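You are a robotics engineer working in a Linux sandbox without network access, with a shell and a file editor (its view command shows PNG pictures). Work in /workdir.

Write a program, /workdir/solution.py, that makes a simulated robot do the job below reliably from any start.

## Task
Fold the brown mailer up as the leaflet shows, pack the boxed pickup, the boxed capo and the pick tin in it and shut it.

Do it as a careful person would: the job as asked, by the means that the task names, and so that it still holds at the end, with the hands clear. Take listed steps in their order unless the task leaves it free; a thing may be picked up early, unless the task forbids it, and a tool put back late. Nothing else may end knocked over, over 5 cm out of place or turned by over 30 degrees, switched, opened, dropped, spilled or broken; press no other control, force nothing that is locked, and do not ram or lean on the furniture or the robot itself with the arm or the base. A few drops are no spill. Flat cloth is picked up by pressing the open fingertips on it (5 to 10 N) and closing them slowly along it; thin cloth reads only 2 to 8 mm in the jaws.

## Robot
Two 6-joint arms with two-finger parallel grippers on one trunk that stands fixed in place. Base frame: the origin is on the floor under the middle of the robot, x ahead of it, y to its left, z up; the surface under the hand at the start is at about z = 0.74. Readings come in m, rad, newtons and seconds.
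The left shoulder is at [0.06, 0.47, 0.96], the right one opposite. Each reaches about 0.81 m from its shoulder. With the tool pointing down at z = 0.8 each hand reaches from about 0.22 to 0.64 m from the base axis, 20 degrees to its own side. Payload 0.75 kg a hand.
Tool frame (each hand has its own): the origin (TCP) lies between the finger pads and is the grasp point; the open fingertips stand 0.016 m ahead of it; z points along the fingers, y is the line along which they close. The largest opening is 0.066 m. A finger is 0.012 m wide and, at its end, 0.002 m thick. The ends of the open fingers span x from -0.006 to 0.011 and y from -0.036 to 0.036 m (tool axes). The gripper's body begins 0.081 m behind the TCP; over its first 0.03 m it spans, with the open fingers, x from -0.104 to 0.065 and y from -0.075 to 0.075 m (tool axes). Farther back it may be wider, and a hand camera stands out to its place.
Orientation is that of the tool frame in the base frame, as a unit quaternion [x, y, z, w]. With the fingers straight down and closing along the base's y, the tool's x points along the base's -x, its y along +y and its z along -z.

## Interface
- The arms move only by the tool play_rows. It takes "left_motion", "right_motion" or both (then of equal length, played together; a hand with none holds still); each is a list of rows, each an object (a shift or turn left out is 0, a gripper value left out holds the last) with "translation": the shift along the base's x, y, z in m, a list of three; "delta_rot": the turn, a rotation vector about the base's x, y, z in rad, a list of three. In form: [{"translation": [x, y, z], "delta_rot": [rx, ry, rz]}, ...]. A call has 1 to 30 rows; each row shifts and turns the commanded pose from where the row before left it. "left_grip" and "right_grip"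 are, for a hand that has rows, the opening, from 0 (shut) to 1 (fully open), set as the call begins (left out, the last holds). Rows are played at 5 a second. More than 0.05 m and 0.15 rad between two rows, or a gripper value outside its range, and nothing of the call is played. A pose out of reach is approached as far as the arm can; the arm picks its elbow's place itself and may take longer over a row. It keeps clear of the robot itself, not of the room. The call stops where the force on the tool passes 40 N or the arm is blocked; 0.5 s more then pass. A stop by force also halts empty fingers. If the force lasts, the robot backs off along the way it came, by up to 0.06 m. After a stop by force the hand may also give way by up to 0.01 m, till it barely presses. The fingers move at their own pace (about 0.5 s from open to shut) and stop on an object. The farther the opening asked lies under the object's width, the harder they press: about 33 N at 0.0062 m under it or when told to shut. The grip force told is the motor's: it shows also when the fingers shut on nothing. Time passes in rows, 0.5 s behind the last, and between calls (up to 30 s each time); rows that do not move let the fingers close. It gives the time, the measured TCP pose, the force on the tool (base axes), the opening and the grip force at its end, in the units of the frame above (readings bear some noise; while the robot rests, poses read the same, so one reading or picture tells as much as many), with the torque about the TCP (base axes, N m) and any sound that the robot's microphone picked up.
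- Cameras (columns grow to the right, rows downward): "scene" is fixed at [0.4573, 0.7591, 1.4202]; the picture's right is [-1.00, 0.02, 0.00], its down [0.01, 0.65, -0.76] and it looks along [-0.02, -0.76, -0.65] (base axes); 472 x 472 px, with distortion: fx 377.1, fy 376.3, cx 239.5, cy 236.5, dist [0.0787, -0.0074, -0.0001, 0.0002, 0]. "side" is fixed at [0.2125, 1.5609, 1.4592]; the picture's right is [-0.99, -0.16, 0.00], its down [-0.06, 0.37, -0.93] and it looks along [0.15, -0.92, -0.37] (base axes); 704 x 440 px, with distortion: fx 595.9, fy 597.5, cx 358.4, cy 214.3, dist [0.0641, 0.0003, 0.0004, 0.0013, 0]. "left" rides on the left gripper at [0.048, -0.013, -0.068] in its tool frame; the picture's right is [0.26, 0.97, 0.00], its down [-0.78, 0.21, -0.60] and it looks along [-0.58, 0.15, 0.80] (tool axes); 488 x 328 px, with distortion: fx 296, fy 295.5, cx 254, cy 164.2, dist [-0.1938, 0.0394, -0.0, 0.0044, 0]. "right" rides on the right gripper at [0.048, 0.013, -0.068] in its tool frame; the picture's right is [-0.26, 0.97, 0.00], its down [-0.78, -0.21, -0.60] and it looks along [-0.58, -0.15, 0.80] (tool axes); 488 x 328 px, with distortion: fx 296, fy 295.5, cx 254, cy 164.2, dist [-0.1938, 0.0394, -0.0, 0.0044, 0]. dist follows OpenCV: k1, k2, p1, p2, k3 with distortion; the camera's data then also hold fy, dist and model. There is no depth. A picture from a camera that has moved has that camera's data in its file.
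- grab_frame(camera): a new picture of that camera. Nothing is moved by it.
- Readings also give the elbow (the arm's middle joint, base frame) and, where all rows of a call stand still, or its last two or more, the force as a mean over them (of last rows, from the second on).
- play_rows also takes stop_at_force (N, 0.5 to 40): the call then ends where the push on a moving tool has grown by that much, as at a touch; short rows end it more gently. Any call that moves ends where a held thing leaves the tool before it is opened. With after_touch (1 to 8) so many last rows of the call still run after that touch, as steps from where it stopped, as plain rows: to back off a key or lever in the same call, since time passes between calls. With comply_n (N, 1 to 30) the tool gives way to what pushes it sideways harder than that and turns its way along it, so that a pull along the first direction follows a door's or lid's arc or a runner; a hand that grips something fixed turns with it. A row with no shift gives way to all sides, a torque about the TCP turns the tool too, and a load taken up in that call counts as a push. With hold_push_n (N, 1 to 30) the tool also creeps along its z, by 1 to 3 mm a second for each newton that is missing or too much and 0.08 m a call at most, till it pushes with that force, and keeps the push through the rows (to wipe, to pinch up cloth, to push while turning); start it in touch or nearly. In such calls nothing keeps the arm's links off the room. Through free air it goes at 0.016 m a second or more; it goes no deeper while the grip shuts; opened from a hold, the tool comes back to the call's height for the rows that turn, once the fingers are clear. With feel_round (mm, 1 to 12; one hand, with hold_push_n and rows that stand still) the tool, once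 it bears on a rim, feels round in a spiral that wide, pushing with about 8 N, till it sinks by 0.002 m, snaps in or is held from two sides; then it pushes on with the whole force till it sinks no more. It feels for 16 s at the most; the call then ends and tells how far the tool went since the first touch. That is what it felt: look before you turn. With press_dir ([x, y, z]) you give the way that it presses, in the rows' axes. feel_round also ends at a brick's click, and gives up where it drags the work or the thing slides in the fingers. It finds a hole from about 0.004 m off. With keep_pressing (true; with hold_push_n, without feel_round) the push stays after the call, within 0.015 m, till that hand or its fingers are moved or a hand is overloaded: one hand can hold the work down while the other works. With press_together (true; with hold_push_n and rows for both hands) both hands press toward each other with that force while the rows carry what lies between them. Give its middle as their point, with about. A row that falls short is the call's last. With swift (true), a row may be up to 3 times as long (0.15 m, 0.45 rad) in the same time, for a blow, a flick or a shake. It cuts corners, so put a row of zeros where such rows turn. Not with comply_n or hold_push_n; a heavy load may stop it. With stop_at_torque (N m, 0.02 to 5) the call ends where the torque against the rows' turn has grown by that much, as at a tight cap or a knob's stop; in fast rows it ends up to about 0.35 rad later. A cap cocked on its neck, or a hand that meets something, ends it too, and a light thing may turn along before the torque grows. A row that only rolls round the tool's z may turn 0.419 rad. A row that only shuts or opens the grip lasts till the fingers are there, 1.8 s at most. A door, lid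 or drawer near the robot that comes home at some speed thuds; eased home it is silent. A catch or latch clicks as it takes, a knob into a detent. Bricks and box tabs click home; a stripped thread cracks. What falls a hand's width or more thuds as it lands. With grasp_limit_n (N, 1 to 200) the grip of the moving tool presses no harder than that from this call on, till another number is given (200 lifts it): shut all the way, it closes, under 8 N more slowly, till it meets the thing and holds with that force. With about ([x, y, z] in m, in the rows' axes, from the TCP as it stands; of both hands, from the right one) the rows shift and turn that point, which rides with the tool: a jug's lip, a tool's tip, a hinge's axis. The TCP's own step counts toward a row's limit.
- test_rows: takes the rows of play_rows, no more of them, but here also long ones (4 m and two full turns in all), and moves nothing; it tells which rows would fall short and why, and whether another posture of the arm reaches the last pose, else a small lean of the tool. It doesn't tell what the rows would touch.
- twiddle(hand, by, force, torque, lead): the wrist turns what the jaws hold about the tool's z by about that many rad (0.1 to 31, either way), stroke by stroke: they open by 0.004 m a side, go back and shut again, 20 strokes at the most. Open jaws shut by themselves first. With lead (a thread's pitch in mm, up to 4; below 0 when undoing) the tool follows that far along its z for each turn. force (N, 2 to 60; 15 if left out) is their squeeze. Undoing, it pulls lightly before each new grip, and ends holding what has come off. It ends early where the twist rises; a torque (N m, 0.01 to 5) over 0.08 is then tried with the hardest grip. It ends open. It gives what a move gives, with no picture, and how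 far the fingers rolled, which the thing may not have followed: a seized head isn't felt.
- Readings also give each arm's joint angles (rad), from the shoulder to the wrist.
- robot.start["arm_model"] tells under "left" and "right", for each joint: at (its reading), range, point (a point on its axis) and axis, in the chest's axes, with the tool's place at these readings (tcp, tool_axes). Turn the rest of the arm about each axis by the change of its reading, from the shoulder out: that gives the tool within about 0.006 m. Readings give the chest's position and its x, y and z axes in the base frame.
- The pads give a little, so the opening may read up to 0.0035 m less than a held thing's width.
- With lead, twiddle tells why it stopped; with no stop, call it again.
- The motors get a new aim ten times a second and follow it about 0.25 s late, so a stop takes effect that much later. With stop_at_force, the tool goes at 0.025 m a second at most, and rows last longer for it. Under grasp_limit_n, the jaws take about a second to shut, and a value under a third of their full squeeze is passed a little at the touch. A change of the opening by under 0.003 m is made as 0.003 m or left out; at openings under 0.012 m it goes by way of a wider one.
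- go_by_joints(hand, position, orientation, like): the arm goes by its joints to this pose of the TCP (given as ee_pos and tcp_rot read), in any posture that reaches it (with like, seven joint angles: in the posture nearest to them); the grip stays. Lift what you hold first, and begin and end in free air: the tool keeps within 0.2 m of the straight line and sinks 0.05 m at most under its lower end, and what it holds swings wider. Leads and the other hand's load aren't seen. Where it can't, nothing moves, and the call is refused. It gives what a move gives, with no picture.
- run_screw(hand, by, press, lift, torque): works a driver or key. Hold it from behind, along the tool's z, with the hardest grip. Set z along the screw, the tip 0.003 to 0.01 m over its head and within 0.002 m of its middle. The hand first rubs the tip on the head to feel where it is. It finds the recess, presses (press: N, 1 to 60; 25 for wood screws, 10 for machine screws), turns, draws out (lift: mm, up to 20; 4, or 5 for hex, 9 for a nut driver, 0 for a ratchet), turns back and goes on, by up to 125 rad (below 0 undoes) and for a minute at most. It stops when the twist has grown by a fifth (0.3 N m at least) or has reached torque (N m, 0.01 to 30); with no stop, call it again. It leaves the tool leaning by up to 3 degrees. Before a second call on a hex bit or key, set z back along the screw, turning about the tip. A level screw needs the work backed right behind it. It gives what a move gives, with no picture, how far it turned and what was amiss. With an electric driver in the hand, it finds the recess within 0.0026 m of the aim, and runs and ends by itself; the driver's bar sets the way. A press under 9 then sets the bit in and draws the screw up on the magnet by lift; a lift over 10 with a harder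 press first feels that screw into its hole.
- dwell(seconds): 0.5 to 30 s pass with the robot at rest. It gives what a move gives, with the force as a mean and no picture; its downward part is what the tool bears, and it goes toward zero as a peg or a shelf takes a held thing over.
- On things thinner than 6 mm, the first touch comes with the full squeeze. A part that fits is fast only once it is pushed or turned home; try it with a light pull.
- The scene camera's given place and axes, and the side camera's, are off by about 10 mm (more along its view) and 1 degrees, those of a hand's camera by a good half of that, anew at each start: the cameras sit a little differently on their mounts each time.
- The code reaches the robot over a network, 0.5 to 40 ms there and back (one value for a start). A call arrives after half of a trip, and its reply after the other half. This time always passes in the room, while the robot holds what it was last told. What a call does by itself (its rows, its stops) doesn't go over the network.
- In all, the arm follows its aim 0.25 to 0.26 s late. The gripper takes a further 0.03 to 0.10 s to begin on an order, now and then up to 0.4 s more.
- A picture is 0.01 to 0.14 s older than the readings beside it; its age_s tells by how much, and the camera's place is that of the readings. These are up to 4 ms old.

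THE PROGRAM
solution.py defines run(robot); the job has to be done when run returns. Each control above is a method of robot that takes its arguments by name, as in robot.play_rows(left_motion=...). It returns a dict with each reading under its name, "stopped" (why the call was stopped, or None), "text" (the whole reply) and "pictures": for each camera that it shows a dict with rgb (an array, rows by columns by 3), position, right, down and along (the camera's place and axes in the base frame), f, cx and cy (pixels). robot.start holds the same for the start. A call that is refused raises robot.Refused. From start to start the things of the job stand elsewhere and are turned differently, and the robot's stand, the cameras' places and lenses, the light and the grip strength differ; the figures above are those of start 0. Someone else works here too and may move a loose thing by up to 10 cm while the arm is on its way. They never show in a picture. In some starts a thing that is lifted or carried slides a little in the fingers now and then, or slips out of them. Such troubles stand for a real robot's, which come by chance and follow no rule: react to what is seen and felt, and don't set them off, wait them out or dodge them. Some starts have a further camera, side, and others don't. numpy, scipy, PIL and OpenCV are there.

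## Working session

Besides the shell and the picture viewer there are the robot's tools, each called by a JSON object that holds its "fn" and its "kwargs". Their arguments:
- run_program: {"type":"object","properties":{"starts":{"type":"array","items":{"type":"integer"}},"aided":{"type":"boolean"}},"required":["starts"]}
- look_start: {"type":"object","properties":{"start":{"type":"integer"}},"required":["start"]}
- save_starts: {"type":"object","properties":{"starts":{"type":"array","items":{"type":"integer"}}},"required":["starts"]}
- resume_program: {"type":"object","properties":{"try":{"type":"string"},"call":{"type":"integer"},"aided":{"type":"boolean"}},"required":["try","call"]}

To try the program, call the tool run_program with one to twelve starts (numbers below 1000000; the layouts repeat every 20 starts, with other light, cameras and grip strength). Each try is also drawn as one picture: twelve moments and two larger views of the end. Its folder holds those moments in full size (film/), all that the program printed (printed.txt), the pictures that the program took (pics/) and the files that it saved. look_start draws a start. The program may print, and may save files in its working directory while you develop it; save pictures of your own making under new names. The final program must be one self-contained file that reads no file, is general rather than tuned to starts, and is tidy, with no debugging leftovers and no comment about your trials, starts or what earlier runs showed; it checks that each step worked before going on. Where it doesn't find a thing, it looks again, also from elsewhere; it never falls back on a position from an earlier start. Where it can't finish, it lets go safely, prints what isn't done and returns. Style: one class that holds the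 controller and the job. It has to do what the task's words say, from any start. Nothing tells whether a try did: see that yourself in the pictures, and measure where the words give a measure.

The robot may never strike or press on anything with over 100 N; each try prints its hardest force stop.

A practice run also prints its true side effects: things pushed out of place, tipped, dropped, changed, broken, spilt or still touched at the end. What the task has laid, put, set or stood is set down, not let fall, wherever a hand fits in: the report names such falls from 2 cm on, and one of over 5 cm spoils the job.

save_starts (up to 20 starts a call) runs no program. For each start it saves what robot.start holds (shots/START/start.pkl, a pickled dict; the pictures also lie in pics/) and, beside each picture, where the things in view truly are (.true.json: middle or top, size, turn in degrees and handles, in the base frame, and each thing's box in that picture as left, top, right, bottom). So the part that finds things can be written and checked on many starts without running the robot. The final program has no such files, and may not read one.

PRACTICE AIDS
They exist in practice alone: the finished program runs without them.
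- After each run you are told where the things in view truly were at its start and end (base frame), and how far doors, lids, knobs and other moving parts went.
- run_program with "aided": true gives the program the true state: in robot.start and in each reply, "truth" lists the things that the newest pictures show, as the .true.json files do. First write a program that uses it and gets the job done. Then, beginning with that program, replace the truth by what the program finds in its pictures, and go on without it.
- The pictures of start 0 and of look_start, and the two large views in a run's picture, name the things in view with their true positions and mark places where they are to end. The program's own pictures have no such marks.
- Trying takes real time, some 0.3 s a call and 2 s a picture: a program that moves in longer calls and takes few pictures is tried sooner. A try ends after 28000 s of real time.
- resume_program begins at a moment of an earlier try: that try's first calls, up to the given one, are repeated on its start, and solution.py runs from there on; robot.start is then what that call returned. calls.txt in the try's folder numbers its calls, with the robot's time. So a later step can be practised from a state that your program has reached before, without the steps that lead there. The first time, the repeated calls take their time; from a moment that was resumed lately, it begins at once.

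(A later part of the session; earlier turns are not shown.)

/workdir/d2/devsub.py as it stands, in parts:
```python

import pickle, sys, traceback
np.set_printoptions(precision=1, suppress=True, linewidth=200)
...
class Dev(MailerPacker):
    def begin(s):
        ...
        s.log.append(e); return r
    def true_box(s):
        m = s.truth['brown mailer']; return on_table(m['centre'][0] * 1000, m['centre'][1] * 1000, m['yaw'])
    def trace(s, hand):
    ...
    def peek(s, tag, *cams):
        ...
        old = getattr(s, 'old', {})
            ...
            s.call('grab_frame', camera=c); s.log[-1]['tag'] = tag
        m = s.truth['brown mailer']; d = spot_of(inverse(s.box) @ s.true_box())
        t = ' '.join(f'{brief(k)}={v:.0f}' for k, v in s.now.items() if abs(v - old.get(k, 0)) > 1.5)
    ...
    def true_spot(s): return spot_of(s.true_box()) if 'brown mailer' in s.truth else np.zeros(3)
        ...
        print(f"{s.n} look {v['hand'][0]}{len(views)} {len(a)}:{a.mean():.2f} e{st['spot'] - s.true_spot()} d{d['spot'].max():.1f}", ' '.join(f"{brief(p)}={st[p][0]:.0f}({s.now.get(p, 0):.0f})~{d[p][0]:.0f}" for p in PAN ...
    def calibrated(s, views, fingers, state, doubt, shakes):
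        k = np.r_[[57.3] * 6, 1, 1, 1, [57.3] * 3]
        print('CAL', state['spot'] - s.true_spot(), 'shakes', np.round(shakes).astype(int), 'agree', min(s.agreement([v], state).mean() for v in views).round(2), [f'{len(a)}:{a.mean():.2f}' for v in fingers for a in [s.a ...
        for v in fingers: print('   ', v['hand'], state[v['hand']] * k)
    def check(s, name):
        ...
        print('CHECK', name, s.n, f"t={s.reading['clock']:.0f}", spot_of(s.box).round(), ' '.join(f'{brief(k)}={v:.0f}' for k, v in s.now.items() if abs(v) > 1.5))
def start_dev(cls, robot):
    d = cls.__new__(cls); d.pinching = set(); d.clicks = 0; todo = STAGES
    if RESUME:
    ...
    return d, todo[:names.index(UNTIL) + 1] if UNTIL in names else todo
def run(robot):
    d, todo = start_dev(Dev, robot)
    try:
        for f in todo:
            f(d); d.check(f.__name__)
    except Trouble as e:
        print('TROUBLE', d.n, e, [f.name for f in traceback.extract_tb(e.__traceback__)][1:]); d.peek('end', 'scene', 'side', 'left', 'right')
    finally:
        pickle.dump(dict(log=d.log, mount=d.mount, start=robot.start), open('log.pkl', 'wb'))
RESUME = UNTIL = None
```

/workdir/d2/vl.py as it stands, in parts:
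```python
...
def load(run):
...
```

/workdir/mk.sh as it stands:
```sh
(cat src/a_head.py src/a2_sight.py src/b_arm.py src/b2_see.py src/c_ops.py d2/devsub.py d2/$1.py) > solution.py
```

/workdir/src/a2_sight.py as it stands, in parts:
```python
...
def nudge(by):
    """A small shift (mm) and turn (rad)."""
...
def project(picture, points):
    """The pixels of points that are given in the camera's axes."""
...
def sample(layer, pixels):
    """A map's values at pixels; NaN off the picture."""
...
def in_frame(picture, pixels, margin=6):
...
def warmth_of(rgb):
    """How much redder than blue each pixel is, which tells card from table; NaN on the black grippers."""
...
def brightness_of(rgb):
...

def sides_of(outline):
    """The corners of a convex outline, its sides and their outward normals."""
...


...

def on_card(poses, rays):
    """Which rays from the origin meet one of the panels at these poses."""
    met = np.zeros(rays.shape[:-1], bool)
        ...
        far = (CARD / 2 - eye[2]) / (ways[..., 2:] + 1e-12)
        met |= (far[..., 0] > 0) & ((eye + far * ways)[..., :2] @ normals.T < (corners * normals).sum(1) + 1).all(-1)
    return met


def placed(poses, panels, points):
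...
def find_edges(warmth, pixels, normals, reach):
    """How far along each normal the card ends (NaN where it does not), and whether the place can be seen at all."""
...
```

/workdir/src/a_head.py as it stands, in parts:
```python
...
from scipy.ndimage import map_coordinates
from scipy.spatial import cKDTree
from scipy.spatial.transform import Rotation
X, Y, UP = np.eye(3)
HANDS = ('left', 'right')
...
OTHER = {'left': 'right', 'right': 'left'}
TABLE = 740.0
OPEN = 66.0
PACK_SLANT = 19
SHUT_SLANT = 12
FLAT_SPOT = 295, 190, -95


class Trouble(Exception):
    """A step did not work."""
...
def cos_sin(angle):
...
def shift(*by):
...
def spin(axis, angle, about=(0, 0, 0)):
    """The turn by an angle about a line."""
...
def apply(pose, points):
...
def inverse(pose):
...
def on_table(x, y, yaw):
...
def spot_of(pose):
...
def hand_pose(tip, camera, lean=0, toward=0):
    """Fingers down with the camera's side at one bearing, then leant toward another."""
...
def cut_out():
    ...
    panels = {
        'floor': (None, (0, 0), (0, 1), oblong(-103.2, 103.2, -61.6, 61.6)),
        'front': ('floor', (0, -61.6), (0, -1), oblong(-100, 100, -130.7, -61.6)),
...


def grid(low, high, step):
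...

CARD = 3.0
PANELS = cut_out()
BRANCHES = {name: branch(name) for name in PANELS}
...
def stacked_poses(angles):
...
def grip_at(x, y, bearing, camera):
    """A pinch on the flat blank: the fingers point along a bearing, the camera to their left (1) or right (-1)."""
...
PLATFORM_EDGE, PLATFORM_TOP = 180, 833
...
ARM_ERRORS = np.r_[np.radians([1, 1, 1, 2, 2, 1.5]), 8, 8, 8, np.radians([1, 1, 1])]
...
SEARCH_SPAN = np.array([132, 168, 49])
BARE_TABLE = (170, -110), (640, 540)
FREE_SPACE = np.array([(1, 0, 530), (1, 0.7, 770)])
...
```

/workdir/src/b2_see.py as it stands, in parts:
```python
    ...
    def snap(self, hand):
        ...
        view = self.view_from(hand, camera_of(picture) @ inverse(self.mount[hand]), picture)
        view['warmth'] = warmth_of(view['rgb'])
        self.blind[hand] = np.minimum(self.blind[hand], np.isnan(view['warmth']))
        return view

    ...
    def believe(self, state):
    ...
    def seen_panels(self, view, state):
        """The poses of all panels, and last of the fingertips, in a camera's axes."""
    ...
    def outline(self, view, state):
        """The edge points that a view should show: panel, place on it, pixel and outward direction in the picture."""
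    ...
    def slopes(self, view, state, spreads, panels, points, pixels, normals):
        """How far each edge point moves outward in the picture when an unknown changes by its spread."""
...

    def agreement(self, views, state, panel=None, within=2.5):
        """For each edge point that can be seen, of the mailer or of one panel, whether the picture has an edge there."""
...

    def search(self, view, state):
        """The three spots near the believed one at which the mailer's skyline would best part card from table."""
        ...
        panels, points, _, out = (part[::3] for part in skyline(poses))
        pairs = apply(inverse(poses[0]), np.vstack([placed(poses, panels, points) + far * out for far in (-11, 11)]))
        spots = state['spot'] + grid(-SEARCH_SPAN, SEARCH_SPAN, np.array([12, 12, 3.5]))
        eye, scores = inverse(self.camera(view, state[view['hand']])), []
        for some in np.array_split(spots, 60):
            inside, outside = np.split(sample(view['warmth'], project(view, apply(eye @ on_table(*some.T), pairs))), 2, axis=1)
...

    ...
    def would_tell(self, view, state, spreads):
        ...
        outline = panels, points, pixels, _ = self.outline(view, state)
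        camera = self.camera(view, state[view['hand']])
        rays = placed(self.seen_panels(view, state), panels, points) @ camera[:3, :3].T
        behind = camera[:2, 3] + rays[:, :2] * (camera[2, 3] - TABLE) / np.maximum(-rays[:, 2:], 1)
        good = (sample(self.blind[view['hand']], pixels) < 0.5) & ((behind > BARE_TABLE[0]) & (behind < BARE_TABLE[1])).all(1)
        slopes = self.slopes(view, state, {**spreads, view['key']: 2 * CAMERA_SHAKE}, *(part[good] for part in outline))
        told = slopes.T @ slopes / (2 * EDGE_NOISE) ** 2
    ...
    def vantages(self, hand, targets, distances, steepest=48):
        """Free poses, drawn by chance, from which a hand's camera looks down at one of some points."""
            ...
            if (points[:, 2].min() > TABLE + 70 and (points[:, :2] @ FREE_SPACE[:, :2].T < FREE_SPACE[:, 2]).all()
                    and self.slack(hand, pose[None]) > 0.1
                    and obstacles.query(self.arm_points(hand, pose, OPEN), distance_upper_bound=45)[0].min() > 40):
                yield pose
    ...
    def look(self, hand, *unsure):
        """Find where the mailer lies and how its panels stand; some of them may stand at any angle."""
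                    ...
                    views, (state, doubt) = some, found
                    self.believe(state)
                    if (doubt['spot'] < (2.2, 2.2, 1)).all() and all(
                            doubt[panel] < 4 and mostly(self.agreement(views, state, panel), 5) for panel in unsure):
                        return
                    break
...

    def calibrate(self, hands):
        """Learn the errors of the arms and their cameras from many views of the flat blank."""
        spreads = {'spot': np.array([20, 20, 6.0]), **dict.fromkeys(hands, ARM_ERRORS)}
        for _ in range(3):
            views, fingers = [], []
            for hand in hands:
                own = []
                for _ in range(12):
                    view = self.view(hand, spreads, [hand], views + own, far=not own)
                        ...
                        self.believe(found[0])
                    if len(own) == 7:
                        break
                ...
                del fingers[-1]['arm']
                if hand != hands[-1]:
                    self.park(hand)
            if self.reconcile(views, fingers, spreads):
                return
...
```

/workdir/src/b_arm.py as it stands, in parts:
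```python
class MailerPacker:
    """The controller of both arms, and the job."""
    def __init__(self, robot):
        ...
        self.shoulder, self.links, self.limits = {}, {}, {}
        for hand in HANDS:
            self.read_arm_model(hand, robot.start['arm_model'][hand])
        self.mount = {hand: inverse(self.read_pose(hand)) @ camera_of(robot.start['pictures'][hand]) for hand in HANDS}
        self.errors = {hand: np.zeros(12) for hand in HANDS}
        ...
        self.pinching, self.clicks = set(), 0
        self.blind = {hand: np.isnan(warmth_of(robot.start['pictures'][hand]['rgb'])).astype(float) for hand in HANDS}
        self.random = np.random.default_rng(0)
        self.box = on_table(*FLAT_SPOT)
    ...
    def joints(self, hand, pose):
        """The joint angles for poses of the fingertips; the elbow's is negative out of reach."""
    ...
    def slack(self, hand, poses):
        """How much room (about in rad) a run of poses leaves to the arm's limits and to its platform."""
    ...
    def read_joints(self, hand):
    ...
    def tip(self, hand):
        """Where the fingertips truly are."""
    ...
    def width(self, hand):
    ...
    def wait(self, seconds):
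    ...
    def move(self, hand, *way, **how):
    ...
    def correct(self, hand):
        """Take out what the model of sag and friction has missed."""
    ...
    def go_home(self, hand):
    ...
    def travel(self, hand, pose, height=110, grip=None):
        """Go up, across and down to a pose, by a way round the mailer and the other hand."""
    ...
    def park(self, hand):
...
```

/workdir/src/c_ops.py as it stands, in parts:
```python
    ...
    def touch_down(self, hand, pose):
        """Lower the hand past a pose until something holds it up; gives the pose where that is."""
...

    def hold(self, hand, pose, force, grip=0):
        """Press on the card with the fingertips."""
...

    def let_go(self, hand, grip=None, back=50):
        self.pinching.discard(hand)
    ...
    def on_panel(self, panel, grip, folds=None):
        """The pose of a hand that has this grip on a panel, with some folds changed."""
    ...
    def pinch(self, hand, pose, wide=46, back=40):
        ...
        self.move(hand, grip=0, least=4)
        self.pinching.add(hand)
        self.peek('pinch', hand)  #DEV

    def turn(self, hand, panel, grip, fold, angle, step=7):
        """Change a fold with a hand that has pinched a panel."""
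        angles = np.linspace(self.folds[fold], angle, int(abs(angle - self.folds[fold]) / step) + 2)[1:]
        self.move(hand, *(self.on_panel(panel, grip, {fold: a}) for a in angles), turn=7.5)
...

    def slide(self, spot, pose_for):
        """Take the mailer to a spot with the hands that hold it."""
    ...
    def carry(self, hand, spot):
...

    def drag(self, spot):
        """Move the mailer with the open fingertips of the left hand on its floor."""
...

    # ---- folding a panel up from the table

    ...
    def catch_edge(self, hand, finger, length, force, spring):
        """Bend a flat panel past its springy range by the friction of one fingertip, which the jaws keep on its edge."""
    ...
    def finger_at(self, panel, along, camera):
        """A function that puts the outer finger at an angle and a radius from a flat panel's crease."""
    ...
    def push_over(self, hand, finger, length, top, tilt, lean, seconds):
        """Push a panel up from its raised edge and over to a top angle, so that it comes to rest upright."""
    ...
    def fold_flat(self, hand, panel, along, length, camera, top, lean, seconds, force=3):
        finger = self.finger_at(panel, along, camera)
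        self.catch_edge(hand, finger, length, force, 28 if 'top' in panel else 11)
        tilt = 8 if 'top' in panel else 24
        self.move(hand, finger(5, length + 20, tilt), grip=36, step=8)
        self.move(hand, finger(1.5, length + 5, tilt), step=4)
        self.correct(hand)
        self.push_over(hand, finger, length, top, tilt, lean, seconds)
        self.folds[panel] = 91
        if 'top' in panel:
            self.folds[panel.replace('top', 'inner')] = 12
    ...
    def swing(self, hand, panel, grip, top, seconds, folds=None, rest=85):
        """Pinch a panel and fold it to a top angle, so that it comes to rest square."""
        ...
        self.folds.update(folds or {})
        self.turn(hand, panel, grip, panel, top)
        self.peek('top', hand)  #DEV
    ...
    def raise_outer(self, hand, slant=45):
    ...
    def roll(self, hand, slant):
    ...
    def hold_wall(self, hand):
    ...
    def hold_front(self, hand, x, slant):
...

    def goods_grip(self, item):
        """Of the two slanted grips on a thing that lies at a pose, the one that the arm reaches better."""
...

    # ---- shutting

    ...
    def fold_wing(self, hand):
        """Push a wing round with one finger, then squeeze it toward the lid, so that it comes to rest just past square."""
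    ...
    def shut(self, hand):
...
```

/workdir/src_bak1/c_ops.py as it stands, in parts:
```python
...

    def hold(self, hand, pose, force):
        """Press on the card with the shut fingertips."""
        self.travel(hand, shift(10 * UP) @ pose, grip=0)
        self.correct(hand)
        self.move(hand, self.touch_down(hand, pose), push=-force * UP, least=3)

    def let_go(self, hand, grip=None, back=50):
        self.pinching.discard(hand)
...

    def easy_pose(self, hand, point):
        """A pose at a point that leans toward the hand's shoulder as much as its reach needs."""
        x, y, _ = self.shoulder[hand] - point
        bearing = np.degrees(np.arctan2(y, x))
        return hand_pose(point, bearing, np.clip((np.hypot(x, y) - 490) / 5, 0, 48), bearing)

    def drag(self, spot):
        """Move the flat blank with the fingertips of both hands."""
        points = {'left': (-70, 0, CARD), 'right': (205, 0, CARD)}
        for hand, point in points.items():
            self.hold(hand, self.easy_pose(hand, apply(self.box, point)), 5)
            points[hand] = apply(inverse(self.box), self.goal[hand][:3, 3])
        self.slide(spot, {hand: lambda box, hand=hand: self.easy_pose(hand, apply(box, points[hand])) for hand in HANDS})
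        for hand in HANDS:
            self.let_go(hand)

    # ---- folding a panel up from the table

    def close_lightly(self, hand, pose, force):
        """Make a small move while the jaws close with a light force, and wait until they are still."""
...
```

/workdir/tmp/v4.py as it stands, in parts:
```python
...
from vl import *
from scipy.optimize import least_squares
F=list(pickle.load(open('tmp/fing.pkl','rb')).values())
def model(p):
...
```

View /workdir/tmp/a.png

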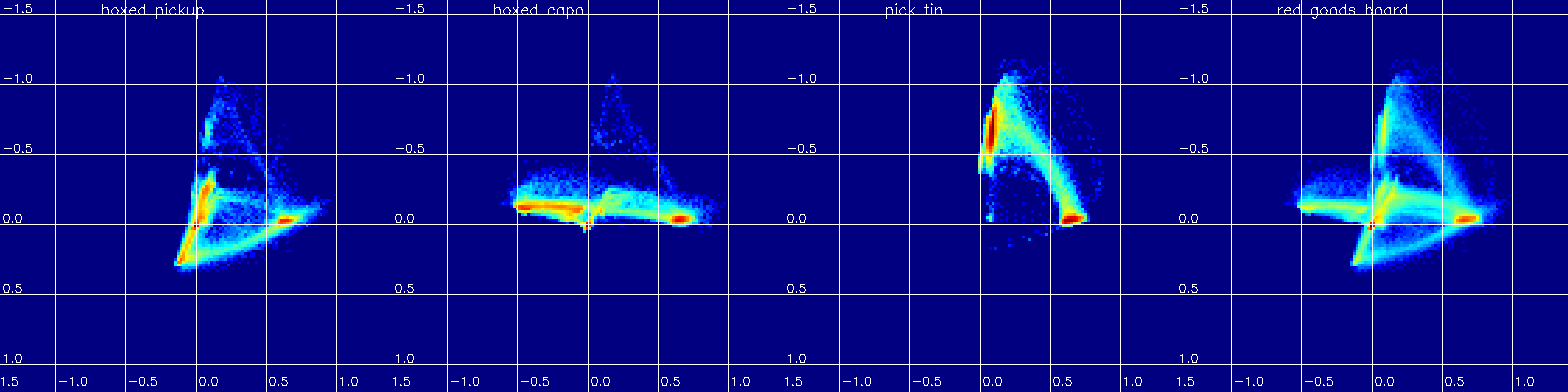

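```bash
cd /workdir && cat > tmp/g1.py <<'E'
import sys,json;sys.path.insert(0,'/workdir/d2')
from vl import *
class R:start=pickle.load(open('shots/13/start.pkl','rb'))
P=MailerPacker(R)
for n in range(20):
    T={t['name']:t for f in glob.glob(f'shots/{n}/pics/*.true.json') for t in json.load(open(f))['things']};o=[]
    for k in('boxed pickup','boxed capo','pick tin'):
        if k not in T:o.append('?');continue
        t=T[k];it=shift(0,0,9)@on_table(t['centre'][0]*1000,t['centre'][1]*1000,t['yaw'])
        def sl(rolls,slants):return max(P.slack('right',np.array([g,shift(40*UP)@g])) for c in(0,180) for r in rolls for s in slants for g in[it@shift(0,0,7)@spin(X,r)@hand_pose((0,0,0),c,s,c+180)])
        o.append(f"({t['centre'][0]*1000:.0f},{t['centre'][1]*1000:.0f},{t['yaw']:.0f}) {sl([0],[19]):.2f}"+('' if sl([0],[19])>.05 else f" {sl([0],[0,10,19,30,40]):.2f} r10 {sl([-10,10],[19]):.2f} r20 {sl([-20,20],[19]):.2f} {sl([-20,20],[0,10,19,30]):.2f}"))
    print(n,' | '.join(o))
E
python3 tmp/g1.py
```

```text
0 (353,-239,-81) 0.44 | (505,-215,-81) 0.46 | (429,-227,-81) 0.62
1 (267,-246,-84) 0.02 0.02 r10 0.09 r20 0.18 0.18 | (420,-232,-84) 0.58 | (344,-239,-84) 0.39
2 (605,-84,132) -0.42 -0.42 r10 -0.24 r20 0.02 0.05 | (491,-187,132) 0.41 | (548,-135,132) 0.09
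3 (254,-122,-75) 0.01 0.01 r10 0.08 r20 0.13 0.15 | (403,-82,-75) 0.49 | (329,-102,-75) 0.33
4 (428,-61,154) 0.33 | (361,-200,154) 0.60 | (395,-130,154) 0.42
5 (345,-133,-132) 0.40 | (460,-235,-132) 0.33 | (403,-184,-132) 0.38
6 (313,-288,-73) 0.25 | (461,-244,-73) 0.57 | (387,-266,-73) 0.60
7 (328,-203,-51) 0.41 | (449,-107,-51) 0.34 | (389,-155,-51) 0.56
8 (457,-231,65) 0.40 | (317,-166,65) 0.30 | (387,-199,65) 0.46
9 (256,-338,-35) 0.10 | (344,-212,-35) 0.54 | (300,-275,-35) 0.32
10 (435,-225,19) 0.38 | (384,-79,19) 0.18 | (409,-152,19) 0.31
11 (342,-241,-25) 0.55 | (406,-101,-25) 0.33 | (374,-171,-25) 0.53
12 (307,-162,-164) 0.39 | (349,-310,-164) 0.60 | (328,-236,-164) 0.49
13 (357,-290,-87) 0.44 | (511,-283,-87) 0.52 | (434,-286,-87) 0.58
14 (414,-248,113) 0.66 | (273,-308,113) 0.07 | (344,-278,113) 0.43
15 (297,-226,-60) 0.22 | (430,-149,-60) 0.49 | (363,-188,-60) 0.55
16 (449,-235,14) 0.36 | (411,-85,14) 0.28 | (430,-160,14) 0.37
17 (454,-250,92) 0.61 | (300,-256,92) 0.16 | (377,-253,92) 0.53
18 (402,-142,80) 0.44 | (250,-116,80) -0.04 0.01 r10 0.04 r20 0.12 0.12 | (326,-129,80) 0.30
19 (311,-176,-110) 0.25 | (457,-227,-110) 0.44 | (384,-201,-110) 0.48
```

```bash
cd /workdir && python3 - <<'E'
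import re
def sub(f,a,b,n=1):
    s=open(f).read();assert a in s,(f,a);open(f,'w').write(s.replace(a,b) if n==0 else s.replace(a,b,n))
def between(f,a,b,new):
    s=open(f).read();i=s.index(a);j=s.index(b,i) if b else len(s);open(f,'w').write(s[:i]+new+s[j:])
H,S,A,B,C='src/a_head.py','src/a2_sight.py','src/b_arm.py','src/b2_see.py','src/c_ops.py'
sub(H,"'floor': (None, (0, 0), (0, 1),","'floor': (None, (0, 61.6), (0, -1),")
sub(H,"BARE_TABLE = (170, -110), (640, 540)","BARE_TABLE = (195, -110), (640, 540)")
sub(H,"FLAT_SPOT = 295, 190, -95\n",'''BOARD = 9.0

# Where the mailer has to lie for the hands to reach each part of it: x, y and turn.
FLAT_SPOT = 295, 190, -95
FRONT_SPOT = 366, 148, -7
RIGHT_EAR_SPOT = 325, 190, -76
RIGHT_WALL_SPOT = 398, 158, -52
LEFT_EAR_SPOT = 405, 152, -72
LEFT_WALL_SPOT = 400, 150, -101
PACK_SPOT = 358, 92, -12
SHUT_SPOT = 352, 140, -85

# The goods: size, tint (the logarithms of red and of blue over green) and place along the mailer.
GOODS = {'boxed pickup': ((100, 45, 22), (-0.14, 0.3), 3),
         'boxed capo': ((85, 36, 18), (-0.46, -0.13), 53.5),
         'pick tin': ((60, 42, 16), (0.1, -0.75), -50.5)}
BOARD_TINT = 0.67, -0.03
''')
sub(H,"from scipy.spatial import cKDTree","from scipy.optimize import least_squares\nfrom scipy.spatial import cKDTree")
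sub(S,'''def on_card(poses, rays):
    """Which rays from the origin meet one of the panels at these poses."""''','''def on_card(poses, rays, within=np.inf):
    """Which rays from the origin meet one of the panels at these poses, within a part of their length."""''')
sub(S,"met |= (far[..., 0] > 0) & ((eye + far * ways)[..., :2] @ normals.T < (corners * normals).sum(1) + 1).all(-1)",
 "inside = (eye + far * ways)[..., :2] @ normals.T < (corners * normals).sum(1) + 1\n        met |= inside.all(-1) & (far[..., 0] > 0) & (far[..., 0] < within)")
sub(S,"def sides_of(outline):",'''def tint_of(rgb):
    logs = np.log(cv2.GaussianBlur(rgb.astype(np.float32), (0, 0), 0.8) + 4)
    return logs[..., ::2] - logs[..., 1:2]


def sides_of(outline):''')
sub(A,"""        self.blind = {hand: np.isnan(warmth_of(robot.start['pictures'][hand]['rgb'])).astype(float) for hand in HANDS}
""","""        self.blind = {hand: 1.0 * (brightness_of(robot.start['pictures'][hand]['rgb']) < 0.42) for hand in HANDS}
        self.table_tint = np.zeros(2)
""")
sub(B,"""        view['warmth'] = warmth_of(view['rgb'])
        self.blind[hand] = np.minimum(self.blind[hand], np.isnan(view['warmth']))
""","""        dark = brightness_of(view['rgb']) < 0.42
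        self.blind[hand] += 0.25 * (dark - self.blind[hand])
        view['fingers'] = cv2.dilate(np.uint8(dark & (self.blind[hand] > 0.75)), np.ones((5, 5))) > 0
        view['warmth'] = np.where(view['fingers'], np.nan, warmth_of(view['rgb']))
""")
between(B,"    def agreement(","    def search(",'''    def on_bare_table(self, view, state, panels, points):
        """Which edge points have the middle of the table behind them."""
        camera = self.camera(view, state[view['hand']])
        rays = placed(self.seen_panels(view, state), panels, points) @ camera[:3, :3].T
        behind = camera[:2, 3] + rays[:, :2] * (camera[2, 3] - TABLE) / np.maximum(-rays[:, 2:], 1)
        return ((behind > BARE_TABLE[0]) & (behind < BARE_TABLE[1])).all(1)

    def agreement(self, views, state, panel=None, within=2.5):
        """For each edge point that can be seen, of the mailer or of one panel, whether the picture has an edge there."""
        agreed = []
        for view in views:
            panels, points, pixels, normals = self.outline(view, state)
            gap, seen = find_edges(view['warmth'], pixels, normals, int(within) + 1)
            seen &= (abs(gap) < within) | self.on_bare_table(view, state, panels, points)
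            agreed += list((abs(gap) < within)[seen & (np.isin(panels, BRANCHES[panel]) if panel else True)])
        return np.array(agreed, float)

''')
between(B,"        camera = self.camera(view, state[view['hand']])\n        rays = placed(self.seen_panels(view, state), panels, points) @ camera[:3, :3].T\n        behind = camera[:2, 3] + rays[:, :2] * (camera[2, 3] - TABLE) / np.maximum(-rays[:, 2:], 1)\n        good","        slopes = self.slopes(view, state, {**spreads","        good = (sample(self.blind[view['hand']], pixels) < 0.5) & self.on_bare_table(view, state, panels, points)\n")
sub(B,"""        pairs = apply(inverse(poses[0]), np.vstack(""","""        eye, scores = inverse(self.camera(view, state[view['hand']])), []
        pairs = apply(inverse(eye @ on_table(*state['spot'])), np.vstack(""")
sub(B,"""        eye, scores = inverse(self.camera(view, state[view['hand']])), []
        for some""","        for some")
sub(B,"                    and self.slack(hand, pose[None]) > 0.1\n","                    and (pose @ self.mount[hand])[0, 3] > PLATFORM_EDGE + 35 and self.slack(hand, pose[None]) > 0.1\n")
sub(B,"def calibrate(self, hands):","def calibrate(self, count):")
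sub(B,"dict.fromkeys(hands, ARM_ERRORS)","dict.fromkeys(HANDS, ARM_ERRORS)")
sub(B,"""            for hand in hands:
                own = []
                for _ in range(12):""","""            for hand in HANDS:
                own = []
                for _ in range(count + 5):""")
sub(B,"len(own) == 7","len(own) == count")
sub(B,"""                if hand != hands[-1]:
                    self.park(hand)
""","""                self.park(hand)
""")
sub(B,"""        self.believe(state)
        for hand in HANDS:
""","""        self.believe(state)
        self.table_tint = np.nanmedian([self.tint_around(view, state) for view in views if view['hand'] == 'right'], 0)
        for hand in HANDS:
""")
open(B,'a').write('''
    def tint_around(self, view, state):
        _, _, pixels, normals = self.outline(view, state)
        return [np.nanmedian(sample(layer + 0 * view['warmth'], pixels + 8 * normals)) for layer in np.moveaxis(tint_of(view['rgb']), -1, 0)]

    # ---- seeing the goods

    def tinted(self, view, tint, within):
        """The pixels of the right camera's picture that have a tint."""
        off = np.linalg.norm(tint_of(view['rgb']) - self.table_tint - tint, axis=-1)
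        return np.uint8((off < within) & ~view['fingers'])

    def pixels_of(self, view, points):
        return project(view, apply(inverse(self.camera(view, self.errors[view['hand']])), points))

    def share_of(self, view, mask, points):
        """The share of those points that a view can show which lie in a mask."""
        pixels = self.pixels_of(view, points)
        shown = sample(1.0 * view['fingers'], pixels) < 0.5
        return (sample(1.0 * mask, pixels[shown]) > 0.5).sum() / max(shown.sum(), 1)

    def fit_block(self, view, hull, size, floor):
        """The pose of a block that best fills a convex outline in a picture, and how many mm the outline is off."""
        camera = self.camera(view, self.errors['right'])
        lens = np.array([[view['f'], 0, view['cx']], [0, view['fy'], view['cy']], [0, 0, 1]])
        rays = np.c_[cv2.undistortPoints(hull.astype(float), lens, view['dist'])[:, 0], np.ones(len(hull))] @ camera[:3, :3].T
        eye, top = camera[:3, 3], TABLE + floor + size[2]
        ways = np.array(cos_sin(np.arange(0, 360, 10)))

        def reach(rays):
            """How far what lies along some rays extends each way, at the height of the block's top."""
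            return ((eye[:2] + rays[:, :2] * (eye[2] - top) / np.maximum(-rays[:, 2:], 0.01)) @ ways).max(0)

        def gaps(spot):
            return reach(apply(shift(floor * UP) @ on_table(*spot), BLOCK * size) - eye) + 0.5 - seen

        seen = reach(rays)
        middle = ways @ seen / 18
        best = least_squares(gaps, min(((*middle, yaw) for yaw in range(0, 180, 15)), key=lambda spot: gaps(spot).std()), loss='soft_l1')
        return shift(floor * UP) @ on_table(*best.x), abs(best.fun).mean()

    def good_in(self, view, name):
        """The pose and the size of one of the goods, which may also lie on its side, if a view shows it."""
        (length, width, height), tint, _ = GOODS[name]
        mask, found = self.tinted(view, tint, 0.2 if tint[1] > -0.5 else 0.3), []
        blobs = cv2.morphologyEx(cv2.morphologyEx(mask, cv2.MORPH_OPEN, np.ones((2, 2))), cv2.MORPH_CLOSE, np.ones((9, 9)))
        for contour in cv2.findContours(blobs, cv2.RETR_EXTERNAL, cv2.CHAIN_APPROX_SIMPLE)[0]:
            hull = cv2.convexHull(contour)
            if cv2.contourArea(contour) < max(400, 0.55 * cv2.contourArea(hull)):
                continue
            for size, handicap in (((length, width, height), 0), ((length, height, width), 1.2)):
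                pose, off = self.fit_block(view, hull, size, BOARD)
                around = apply(pose, (BLOCK * np.add(size, 14))[BLOCK[:, 2] == 0])
                if self.share_of(view, self.tinted(view, BOARD_TINT, 0.3), around) < 0.2:
                    pose, off = self.fit_block(view, hull, size, 0)
                if off + handicap < 3.2 and np.hypot(*pose[:2, 3]) < 800:
                    found.append((off + handicap, pose, size))
        self.noted_good(view, name, found)  #DEV
        return min(found, key=lambda one: one[0])[1:] if found else None

    def peer(self, points, distances):
        """Take a steep picture with the right camera that shows as many of some points as can be."""
        card, picture = self.box @ stacked_poses(tuple(self.folds.values())), self.robot.start['pictures']['right']

        def worth(pose):
            eye = inverse(pose @ self.mount['right'] @ nudge(self.errors['right'][6:]))
            rays = apply(eye, points)
            hidden = cv2.dilate(self.blind['right'], np.ones((25, 25)))
            shown = (sample(hidden, project(picture, rays)) < 0.5) & in_frame(picture, project(picture, rays), 20)
            way = abs(self.joints('right', pose) - self.read_joints('right')) @ (1, 1, 1, 0.4, 0.4, 0.3)
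            return 20 * (shown & ~on_card(eye @ card, rays, 0.98)).mean() - 2 * eye[2, 2] - way / 2

        middle = points.mean(0) + self.random.normal(0, 25, (50, 3))
        poses = list(itertools.islice(self.vantages('right', middle, distances, 55), 60))
        if not poses:
            raise Trouble('the right hand has no room to look from')
        self.travel('right', max(poses, key=worth), grip=OPEN)
        return self.snap('right')

    def find_good(self, name, last=None):
        """Look for one of the goods from near where it was last seen, else all over the table."""
        areas = iter(GOODS_AREAS)
        for _ in range(12):
            if last:
                last, before = self.good_in(self.peer(apply(last[0], BLOCK * np.add(last[1], (20, 20, 0))), (180, 250)), name), last
                if last and np.linalg.norm((last[0] - before[0])[:3, 3]) < 25:
                    return last
            elif area := next(areas, None):
                last = self.good_in(self.peer(apply(on_table(*area, 0), BLOCK * (200, 200, 0)), (300, 430)), name)
        raise Trouble(f'the {name} is not to be seen')
''')
sub(H,"BOARD_TINT = 0.67, -0.03\n","BOARD_TINT = 0.67, -0.03\nGOODS_AREAS = (390, -200), (500, -130), (310, -260), (330, -70), (460, -280), (360, 80), (390, -200)\n")
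sub(H,"CARD = 3.0\n","BLOCK = grid((-0.5, -0.5, 0), (0.5, 0.5, 1), (0.25, 0.25, 1))\nCARD = 3.0\n")
E
```

```text
(no output)
```

```bash
cd /workdir && cat > tmp/ed.py <<'E'
def sub(f,a,b,n=1):
    s=open(f).read();assert a in s,(f,a);open(f,'w').write(s.replace(a,b) if n==0 else s.replace(a,b,n))
def between(f,a,b,new):
    s=open(f).read();i=s.index(a);j=s.index(b,i) if b else len(s);open(f,'w').write(s[:i]+new+s[j:])
H,S,A,B,C,J,D='src/a_head.py','src/a2_sight.py','src/b_arm.py','src/b2_see.py','src/c_ops.py','src/d_job.py','d2/devsub.py'
E
python3 - <<'E'
exec(open('tmp/ed.py').read())
sub(B,"around) < 0.2:","around) < 0.25:")
between(C,"    def hold(self","    def let_go(",'''    def hold(self, hand, pose, force):
        """Press on the card with the shut fingertips."""
        self.travel(hand, shift(12 * UP) @ pose, grip=0)
        self.correct(hand)
        self.move(hand, self.touch_down(hand, pose), push=-force * UP, least=3)

''')
sub(C,"""        self.pinching.add(hand)
        self.peek('pinch', hand)  #DEV
""","""        self.peek('pinch', hand)  #DEV
        if self.width(hand) < 0.8:
            raise Trouble(f'the {hand} hand missed the card')
        self.pinching.add(hand)
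""")
between(C,"    def turn(self","    def slide(",'''    def turn(self, hand, panel, fold, angle, step=7):
        """Change a fold with a hand that has pinched a panel."""
        grip = inverse(self.on_panel(panel, np.eye(4))) @ self.goal[hand]
        angles = np.linspace(self.folds[fold], angle, int(abs(angle - self.folds[fold]) / step) + 2)[1:]
        self.move(hand, *(self.on_panel(panel, grip, {fold: a}) for a in angles), turn=7.5)
        self.folds[fold] = angle

''')
sub(C,"self.turn(hand, panel, grip, panel,","self.turn(hand, panel, panel,",0)
between(C,"    def drag(self","    # ---- folding a panel up",'''    def easy_pose(self, hand, point):
        """A pose at a point that leans toward the hand's shoulder as much as its reach needs."""
        x, y, _ = self.shoulder[hand] - point
        bearing = np.degrees(np.arctan2(y, x))
        return hand_pose(point, bearing, np.clip((np.hypot(x, y) - 490) / 5, 0, 48), bearing)

    def drag(self, spot):
        """Move the flat blank with the fingertips of both hands; if the right cannot reach it, of the left alone."""
        points = {'left': (-70, 0, CARD), 'right': (205, 0, CARD)}
        if self.slack('right', self.easy_pose('right', apply(self.box, points['right']))[None]) < 0.02:
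            points, spot = {'left': (0, 30, CARD)}, np.r_[spot[:2], spot_of(self.box)[2]]
        for hand, point in points.items():
            self.hold(hand, self.easy_pose(hand, apply(self.box, point)), 4)
            points[hand] = apply(inverse(self.box), self.goal[hand][:3, 3])
        self.slide(spot, {hand: lambda box, hand=hand: self.easy_pose(hand, apply(box, points[hand])) for hand in points})
        for hand in points:
            self.let_go(hand)

''')
sub(C,"""        self.catch_edge(hand, finger, length, force, 28 if 'top' in panel else 11)
        tilt = 8 if 'top' in panel else 24
        self.move(hand, finger(5, length + 20, tilt), grip=36, step=8)
""","""        tilt = 8 if 'top' in panel else 24
        if self.folds[panel] < 10:
            self.catch_edge(hand, finger, length, force, 28 if 'top' in panel else 11)
            self.move(hand, finger(5, length + 20, tilt), grip=36, step=8)
        else:
            self.travel(hand, finger(5, length + 20, tilt), grip=36)
""")
between(C,"    def goods_grip(","    # ---- shutting",'''    def goods_grip(self, item, width):
        """A slanted grip across a thing that lies at a pose, rolled only as far as the arm's reach makes necessary."""
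        grips = {(camera, roll): item @ shift(0, 0, max(7, 3 + (width / 2 + 4) * abs(cos_sin(roll)[1]))) @ spin(X, roll)
                 @ hand_pose((0, 0, 0), camera, PACK_SLANT, camera + 180) for camera in (0, 180) for roll in range(-24, 25, 6)}
        slacks = {key: self.slack('right', np.array([grip, shift(35 * UP) @ grip])) for key, grip in grips.items()}
        return grips[max(grips, key=lambda key: min(slacks[key], 0.04) + slacks[key] / 1000 - abs(key[1]) / 5000)]

    def pick(self, name, item, size):
        grip = self.goods_grip(item, size[1])
        self.travel('right', shift(40 * UP) @ grip, grip=OPEN)
        self.correct('right')
        view = self.snap('right')
        if self.share_of(view, cv2.dilate(self.tinted(view, GOODS[name][1], 0.25), np.ones((21, 21))),
                         apply(item, (BLOCK * size)[BLOCK[:, 2] > 0])) < 0.6:
            raise Trouble(f'the {name} is no longer there')
        rolled = abs(grip[2, 1]) > 0.15
        self.move('right', grip, step=8, grip=min(OPEN, size[1] + 14) if rolled else None)
        if (self.tip('right') - grip)[2, 3] > 6:
            raise Trouble(f'something is in the way beside the {name}')
        self.move('right', grip=0, squeeze=14, least=6)
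        self.pinching.add('right')
        self.move('right', shift(25 * UP) @ grip, step=8)
        self.peek('picked', 'right')  #DEV
        self.check_held(name, size)

    def check_held(self, name, size):
        if abs(self.width('right') - size[1]) > 6:
            raise Trouble(f'the {name} is not in the hand')

    def place(self, name, size):
        x = GOODS[name][2]
        pose = self.box @ shift(x, 1, CARD + 7) @ spin(Y, -x / 7) @ hand_pose((0, 0, 0), 90, PACK_SLANT, -90)
        self.travel('right', shift(85 * UP) @ pose, height=115)
        self.correct('right')
        self.check_held(name, size)
        self.peek('over', 'right')  #DEV
        self.move('right', shift(6 * UP) @ pose, step=10)
        self.move('right', self.touch_down('right', shift(4 * self.box[:3, 1]) @ pose))
        self.pinching.discard('right')
        self.move('right', grip=self.width('right') + 8, least=2)
        self.peek('placed', 'right')  #DEV
        self.move('right', shift(85 * UP) @ self.goal['right'], step=12)

''')
open(J,'w').write('''
    # ---- the job

    def lies_at(self, spot, within=(16, 16, 5)):
        return (abs(spot_of(self.box) - spot) < within).all()

    def expect(self, panel, low, high):
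        if not low <= self.folds[panel] <= high:
            raise Trouble(f'the {panel} panel stands at {self.folds[panel]:.0f} degrees')

    def hold_ear(self, grip):
        if 'left' not in self.pinching:
            self.pinch('left', self.on_panel('left back ear', grip))

    def bring(self, hand, spot):
        """Carry the mailer to a spot with the hand that pinches it, and look with the other."""
        for _ in range(3):
            if not self.lies_at(spot, (8, 8, 3)):
                self.park(OTHER[hand])
                self.carry(hand, np.array(spot))
            self.look(OTHER[hand])
            if self.lies_at(spot):
                return
        raise Trouble('the mailer does not come along')

    def bring_by_wall(self, spot):
        if 'right' not in self.pinching:
            self.hold_wall('right')
        self.bring('right', spot)

    def lay_out(self):
        """Bring the blank to where both hands reach its flaps."""
        for _ in range(6):
            if self.lies_at(FLAT_SPOT):
                return
            if self.folds['left back ear'] > 60:
                self.hold_ear(grip_at(-132, 96, -8, -1))
                self.bring('left', FLAT_SPOT)
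                self.let_go('left', 30)
            else:
                self.drag(np.array(FLAT_SPOT))
            self.park('right')
            self.look('left')
        raise Trouble('the blank does not slide')

    def survey(self):
        self.calibrate(4)
        self.lay_out()
        self.park('right')
        self.calibrate(7)

    def fold_up(self, hand, panel, holder, force, *how):
        """Fold a flap up from the table, while the other hand holds the blank down."""
        self.lay_out()
        self.park(hand)
        self.hold(OTHER[hand], self.box @ holder, 13)
        self.look(hand)
        if np.linalg.norm((self.box @ holder - self.goal[OTHER[hand]])[:2, 3]) > 14:
            raise Trouble('the blank has moved')
        self.fold_flat(hand, panel, *how, force)
        self.look(hand, panel)
        self.let_go(OTHER[hand])
        self.expect(panel, 75, 115)

    def left_back_ear(self):
        self.fold_up('left', 'left back ear', hand_pose((75, 92, CARD), 0, 30, 0), 3, (0, 92), 58.5, 90, 152, 24, 15)

    def right_back_ear(self):
        self.fold_up('right', 'right back ear', hand_pose((-45, 92, CARD), 270, 18, 240), 3, (0, 92), 58.5, -90, 156, 33, 15)

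    def left_hook(self):
        self.fold_up('left', 'left top', hand_pose((60, 0, CARD), 0, 30, 0), 2, (0, 0), 74, 90, 170, 20, 5)

    def right_hook(self):
        self.fold_up('right', 'right top', hand_pose((-40, 0, CARD), 270, 20, 150), 2, (0, 0), 74, -90, 170, 25, 5)

    def front_wall(self):
        """Bend the back crease a little and lay the back wall flat: that lifts the front for a finger to go under."""
        self.park('right')
        self.hold_ear(grip_at(-132, 96, -8, -1))
        self.turn('left', 'left back ear', 'back', 27)
        if spot_of(self.box)[2] < -70:
            self.carry('left', np.array([345, 160, -55]))
        self.bring('left', FRONT_SPOT)
        self.turn('left', 'left back ear', 'back', 0)
        self.folds.update(floor=9, back=9)
        self.look('right', 'floor')
        finger = self.finger_at('front', (40, 0), -90)
        self.travel('right', finger(5, 95, 42), grip=36)
        self.correct('right')
        self.move('right', finger(2, 85, 42), finger(2.5, 59, 42), step=5)
        self.let_go('left', 30)
        self.folds.update(floor=0, back=5)
        self.hold('left', self.box @ hand_pose((40, 30, CARD), 180, 40, 100), 9)
        self.push_over('right', finger, 69.1, 160, 42, 42, 15)
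        self.folds.update({'front': 80, 'left front ear': -12, 'right front ear': -12})
        self.let_go('left')
        self.look('right', 'front')
        self.expect('front', 65, 105)

    def right_front_ear(self):
        self.park('right')
        self.hold_ear(grip_at(-132, 96, -52, 1))
        self.turn('left', 'left back ear', 'back', 75)
        self.wait(3)
        self.turn('left', 'left back ear', 'back', 42)
        self.bring('left', RIGHT_EAR_SPOT)
        self.swing('right', 'right front ear', grip_at(139, -106, 80, 1), 152, 8, {'front': 84})
        self.look('right', 'right front ear')
        self.expect('right front ear', 70, 115)
        self.bring('left', RIGHT_WALL_SPOT)
        self.let_go('left', 30)

    def side_wall(self, hand, raise_slant, roll_slant):
        if self.folds[hand + ' outer'] < 22:
            self.raise_outer(hand, raise_slant)
        self.look(hand, hand + ' outer', hand + ' top')
        self.expect(hand + ' outer', 22, 100)
        self.roll(hand, roll_slant)

    def right_side(self):
        self.hold_ear(grip_at(-134, 96, -65, 1))
        if not self.lies_at(RIGHT_WALL_SPOT):
            self.bring('left', RIGHT_WALL_SPOT)
        self.turn('left', 'left back ear', 'back', 97)
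        self.folds['back'] = 90
        self.move('left', push=-8 * UP, least=3)
        self.look('right')
        self.side_wall('right', 45, 35)
        self.let_go('left', 30, 80)

    def left_front_ear(self):
        self.bring_by_wall(LEFT_EAR_SPOT)
        self.swing('left', 'left front ear', grip_at(-139, -106, 98, 1), 152, 8, {'front': 86})
        self.look('left', 'left front ear')
        self.expect('left front ear', 70, 115)

    def left_side(self):
        self.bring_by_wall(LEFT_WALL_SPOT)
        self.side_wall('left', 35, 27)
        for hand in HANDS:
            self.let_go(hand, 30, 70)
        self.park('left')
        self.look('right')

    def pack(self, name):
        if not self.lies_at(PACK_SPOT):
            self.bring_by_wall(PACK_SPOT)
            self.let_go('right', 30, 70)
            self.park('left')
            self.look('right')
        item, size = self.find_good(name)
        self.pick(name, item, size)
        self.place(name, size)
        place = self.box @ shift(GOODS[name][2], 0, CARD) @ spin(UP, 90)
        top = apply(place, (BLOCK * size * (0.6, 0.6, 1))[BLOCK[:, 2] > 0])
        view = self.peer(top, (200, 300))
        self.noted_good(view, name, [])  #DEV
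        if self.share_of(view, cv2.dilate(self.tinted(view, GOODS[name][1], 0.25), np.ones((15, 15))), top) < 0.5:
            raise Trouble(f'the {name} is not in its place')

    def tuck_flap(self):
        self.look('right')
        if not self.lies_at(SHUT_SPOT):
            self.bring_by_wall(SHUT_SPOT)
            self.let_go('right', 30, 60)
        self.steady('right')
        self.swing('left', 'tuck', grip_at(-68, 288, -20, 1), 112, 5, rest=58)
        self.look('left', 'tuck')
        self.expect('tuck', 40, 100)

    def steady(self, hand):
        """Hold the mailer by its front wall, and look with the other hand."""
        if hand not in self.pinching:
            self.park(OTHER[hand])
            self.hold_front(hand, *{'left': (-5, 18), 'right': (25, 28)}[hand])
            self.move(hand, push=-5 * UP, least=2)
            self.look(OTHER[hand])

    def wing(self, hand):
        self.steady(OTHER[hand])
        self.fold_wing(hand)
        self.look(hand, hand + ' wing')
        self.let_go(OTHER[hand], 30, 32)
        self.expect(hand + ' wing', 86, 115)

    def lid(self):
        self.park('right')
        self.look('left', 'lid')
        self.shut('left')
        self.look('left', 'lid')
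        self.expect('lid', 85, 100)

    def steps(self):
        return {
            'finding the blank': self.survey,
            'folding the left back ear': self.left_back_ear,
            'folding the right back ear': self.right_back_ear,
            'creasing the left side wall': self.left_hook,
            'creasing the right side wall': self.right_hook,
            'folding the front wall': self.front_wall,
            'folding the right front ear': self.right_front_ear,
            'rolling the right side wall': self.right_side,
            'folding the left front ear': self.left_front_ear,
            'rolling the left side wall': self.left_side,
            **{f'packing the {name}': functools.partial(self.pack, name) for name in GOODS},
            'folding the tuck flap': self.tuck_flap,
            'folding the left wing': functools.partial(self.wing, 'left'),
            'folding the right wing': functools.partial(self.wing, 'right'),
            'shutting the lid': self.lid}

    def clear_hands(self):
        """Let go of everything and take both hands out of the way."""
        for hand in HANDS:
            if self.goal[hand][2, 3] < TABLE + 260:
                self.let_go(hand, min(self.width(hand) + 24, OPEN), 40)
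        for hand in HANDS:
            self.park(hand)
''')
between(D,"def start_dev(",None,'''def run(robot):
    global print
    out = open('out.txt', 'w'); say = print; print = functools.partial(say, file=out, flush=True)
    d = Dev.__new__(Dev); todo = None; ck = RESUME and pickle.load(open(glob.glob(f'/workdir/runs/{RESUME[0]}*/ck_{RESUME[1]}.pkl')[0], 'rb'))
    if ck:
        d.__dict__.update(ck); d.robot = robot; d.log = []; robot.start = dict(robot.start, pictures=d.start0['pictures'])
    else:
        d.__init__(robot); d.begin(); d.start0 = robot.start
        for h in HANDS: d.go_home(h)
    done = ''
    try:
        for i, (what, step) in enumerate(d.steps().items()):
            if (ck and i <= RESUME[1]) or i > UNTIL: continue
            for attempt in range(TRIES):
                try:
                    if attempt: d.clear_hands(); d.look('left' if i < 10 else 'right')
                    step(); break
                except Trouble as e:
                    for p in (print, say): p('TROUBLE', i, d.n, e, [f.name for f in traceback.extract_tb(e.__traceback__)][1:4])
                    d.peek('trouble', 'scene', 'left', 'right')
            else: return
            d.check(i); done = what
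    finally:
        say('last done:', done)
        pickle.dump(dict(log=d.log, mount=d.mount, start=d.start0), open('log.pkl', 'wb'))
RESUME = None; UNTIL = 99; TRIES = 2
''')
sub(D,"import pickle, sys, traceback","import glob, pickle, sys, traceback")
sub(D,"    def calibrated(",'''    def noted_good(s, view, name, found):
        t = s.truth.get(name); s.log[-1]['good'] = name, found
        if t and found:
            off, pose, size = min(found, key=lambda one: one[0]); e = spot_of(pose) - (t['centre'][0] * 1000, t['centre'][1] * 1000, t['yaw']); e[2] = (e[2] + 90) % 180 - 90
            print(s.n, 'good', name, len(found), f'off {off:.1f} z {pose[2, 3]:.0f}', size, 'e', e)
        elif t: print(s.n, 'no fit', name, 'in box', spot_of(inverse(s.true_box()) @ on_table(t['centre'][0] * 1000, t['centre'][1] * 1000, t['yaw'])), t['centre'][2], t['tilt'])
    def calibrated(''')
sub(D,"        print('CAL',","        s.gauge = on_table(*state['spot']) @ inverse(s.true_box(0))\n        print('CAL',")
sub(D,"state['spot'] - s.true_spot(), 'shakes'","state['spot'] - spot_of(s.true_box(0)), 'shakes'")
sub(D,"""    def true_box(s):
        m = s.truth['brown mailer']; return on_table(""","""    gauge = np.eye(4)
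    def true_box(s, g=1):
        m = s.truth.get('brown mailer')
        if not m: return s.box
        return (s.gauge if g else np.eye(4)) @ on_table(""")
sub(D,"m = s.truth['brown mailer']; d =","m = s.truth.get('brown mailer', {'tilt': 0}); d =")
sub(D,"spot_of(inverse(s.true_box()) @ on_table(t","spot_of(inverse(s.true_box(0)) @ on_table(t")
sub(D,"e = spot_of(pose) - (t","e = spot_of(inverse(s.gauge) @ pose) - (t")
E
echo '(cat src/a_head.py src/a2_sight.py src/b_arm.py src/b2_see.py src/c_ops.py src/d_job.py d2/devsub.py; echo "$1") > solution.py' > mk.sh
sh mk.sh && python3 -c "import solution" && cat > tmp/g2.py <<'E'
import sys,json;sys.path.insert(0,'/workdir/d2')
from vl import *
for n in range(20):
    class R:start=pickle.load(open(f'shots/{n}/start.pkl','rb'))
    P=MailerPacker(R);P.noted_good=lambda v,nm,f:o.append([round(x[0],1) for x in f]);p=R.start['pictures']['right'];P.call=lambda *a,**k:{'pictures':{'right':p}};P.blind['right']*=0;v=P.snap('right')
    m=brightness_of(p['rgb'])>.5;P.table_tint=np.median(tint_of(p['rgb'])[m],0)
    T={t['name']:t for t in json.load(open(f'shots/{n}/pics/000_right.true.json'))['things']};o=[]
    for k in GOODS:
        f=P.good_in(v,k);t=T.get(k)
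        if f and t:e=spot_of(f[0])-(t['centre'][0]*1000,t['centre'][1]*1000,t['yaw']);e[2]=(e[2]+90)%180-90;o.append(f'{e.round()} z{f[0][2,3]:.0f} {f[1][1]}|')
        else:o.append('FALSE %s|'%spot_of(f[0]) if f else 'miss%s|'%t.get('box') if t else '-|')
    print(n,*o)
E
python3 tmp/g2.py
```

```text
0 [] miss[170, 38, 258, 105]| [] miss[231, 142, 292, 185]| [np.float64(3.0)] [12. -5.  1.] z749 42|
1 [] missNone| [] miss[289, 1, 391, 77]| [] miss[280, -37, 358, -7]|
2 [] miss[349, 138, 390, 186]| [] miss[271, 66, 334, 135]| [] miss[321, 104, 368, 151]|
3 [] miss[46, -28, 126, 14]| [np.float64(2.9)] [ -0. -27.  -5.] z749 36| [np.float64(1.6)] [ -2. -23.  -2.] z749 42|
4 [] miss[267, 62, 336, 159]| [] miss[134, 42, 178, 130]| [] miss[204, 68, 252, 129]|
5 [] miss[158, -27, 277, 67]| [] miss[138, 109, 209, 164]| [np.float64(3.0), np.float64(2.8)] [-21.   3.   0.] z749 16|
6 [] missNone| [np.float64(3.1)] [ -2. -17.   1.] z749 18| [] miss[246, -37, 323, 6]|
7 [] miss[181, -14, 272, 88]| [] miss[293, 83, 354, 155]| [np.float64(1.8)] [ 9.  7. -2.] z749 42|
8 [] miss[143, 128, 229, 183]| [np.float64(2.4)] [ 5.  4. -2.] z749 36| [np.float64(2.4), np.float64(3.1)] [8. 3. 1.] z749 42|
9 [] missNone| [] missNone| [] missNone|
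10 [] miss[148, 118, 214, 186]| [] miss[238, 65, 295, 132]| [np.float64(2.9)] [18. -2.  1.] z749 42|
11 [] miss[77, 89, 132, 155]| [] miss[230, 117, 277, 196]| [] miss[171, 120, 201, 176]|
12 [] miss[243, -37, 305, -10]| [] miss[73, -33, 167, 67]| [] miss[147, -36, 217, 13]|
13 [] miss[273, -37, 337, -17]| [] miss[308, 60, 389, 115]| [np.float64(2.3)] [ 6. 11. -1.] z749 42|
14 [] miss[273, -37, 390, 48]| [] missNone| [] missNone|
15 [] miss[142, -37, 234, 37]| [] miss[243, 48, 314, 113]| [np.float64(2.3)] [-13.  28.  -1.] z749 42|
16 [] miss[162, 122, 242, 204]| [] miss[280, 55, 349, 138]| [np.float64(2.6)] [23. 10.  6.] z749 42|
17 [] miss[239, 42, 330, 107]| [] miss[203, -37, 243, -23]| [np.float64(3.2)] [10. -9. -0.] z749 42|
18 [] miss[124, 62, 219, 113]| [] missNone| [np.float64(1.9)] [ -1. -15.  -2.] z749 42|
19 [] miss[157, -37, 277, -13]| [] miss[166, 86, 250, 131]| [np.float64(2.0)] [ 0. -6. -0.] z749 42|
```

```bash
cd /workdir && cat > tmp/g3.py <<'E'
import sys,json;sys.path.insert(0,'/workdir/d2')
from vl import *
ims=[]
for n in (0,4,10,18,16,8):
    class R:start=pickle.load(open(f'shots/{n}/start.pkl','rb'))
    P=MailerPacker(R);p=R.start['pictures']['right'];P.call=lambda *a,**k:{'pictures':{'right':p}};P.blind['right']*=0;v=P.snap('right')
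    m=brightness_of(p['rgb'])>.5;P.table_tint=np.median(tint_of(p['rgb'])[m],0)
    M=np.dstack([P.tinted(v,GOODS[k][1],.2 if i<2 else .3)*255 for i,k in enumerate(GOODS)])
    ims.append(cv2.resize(np.vstack([p['rgb'][:220,100:360,::-1],M[:220,100:360]]),None,fx=1.1,fy=1.1))
cv2.imwrite('tmp/a.png',np.hstack(ims))
E
python3 tmp/g3.py
```

```text
(no output)
```

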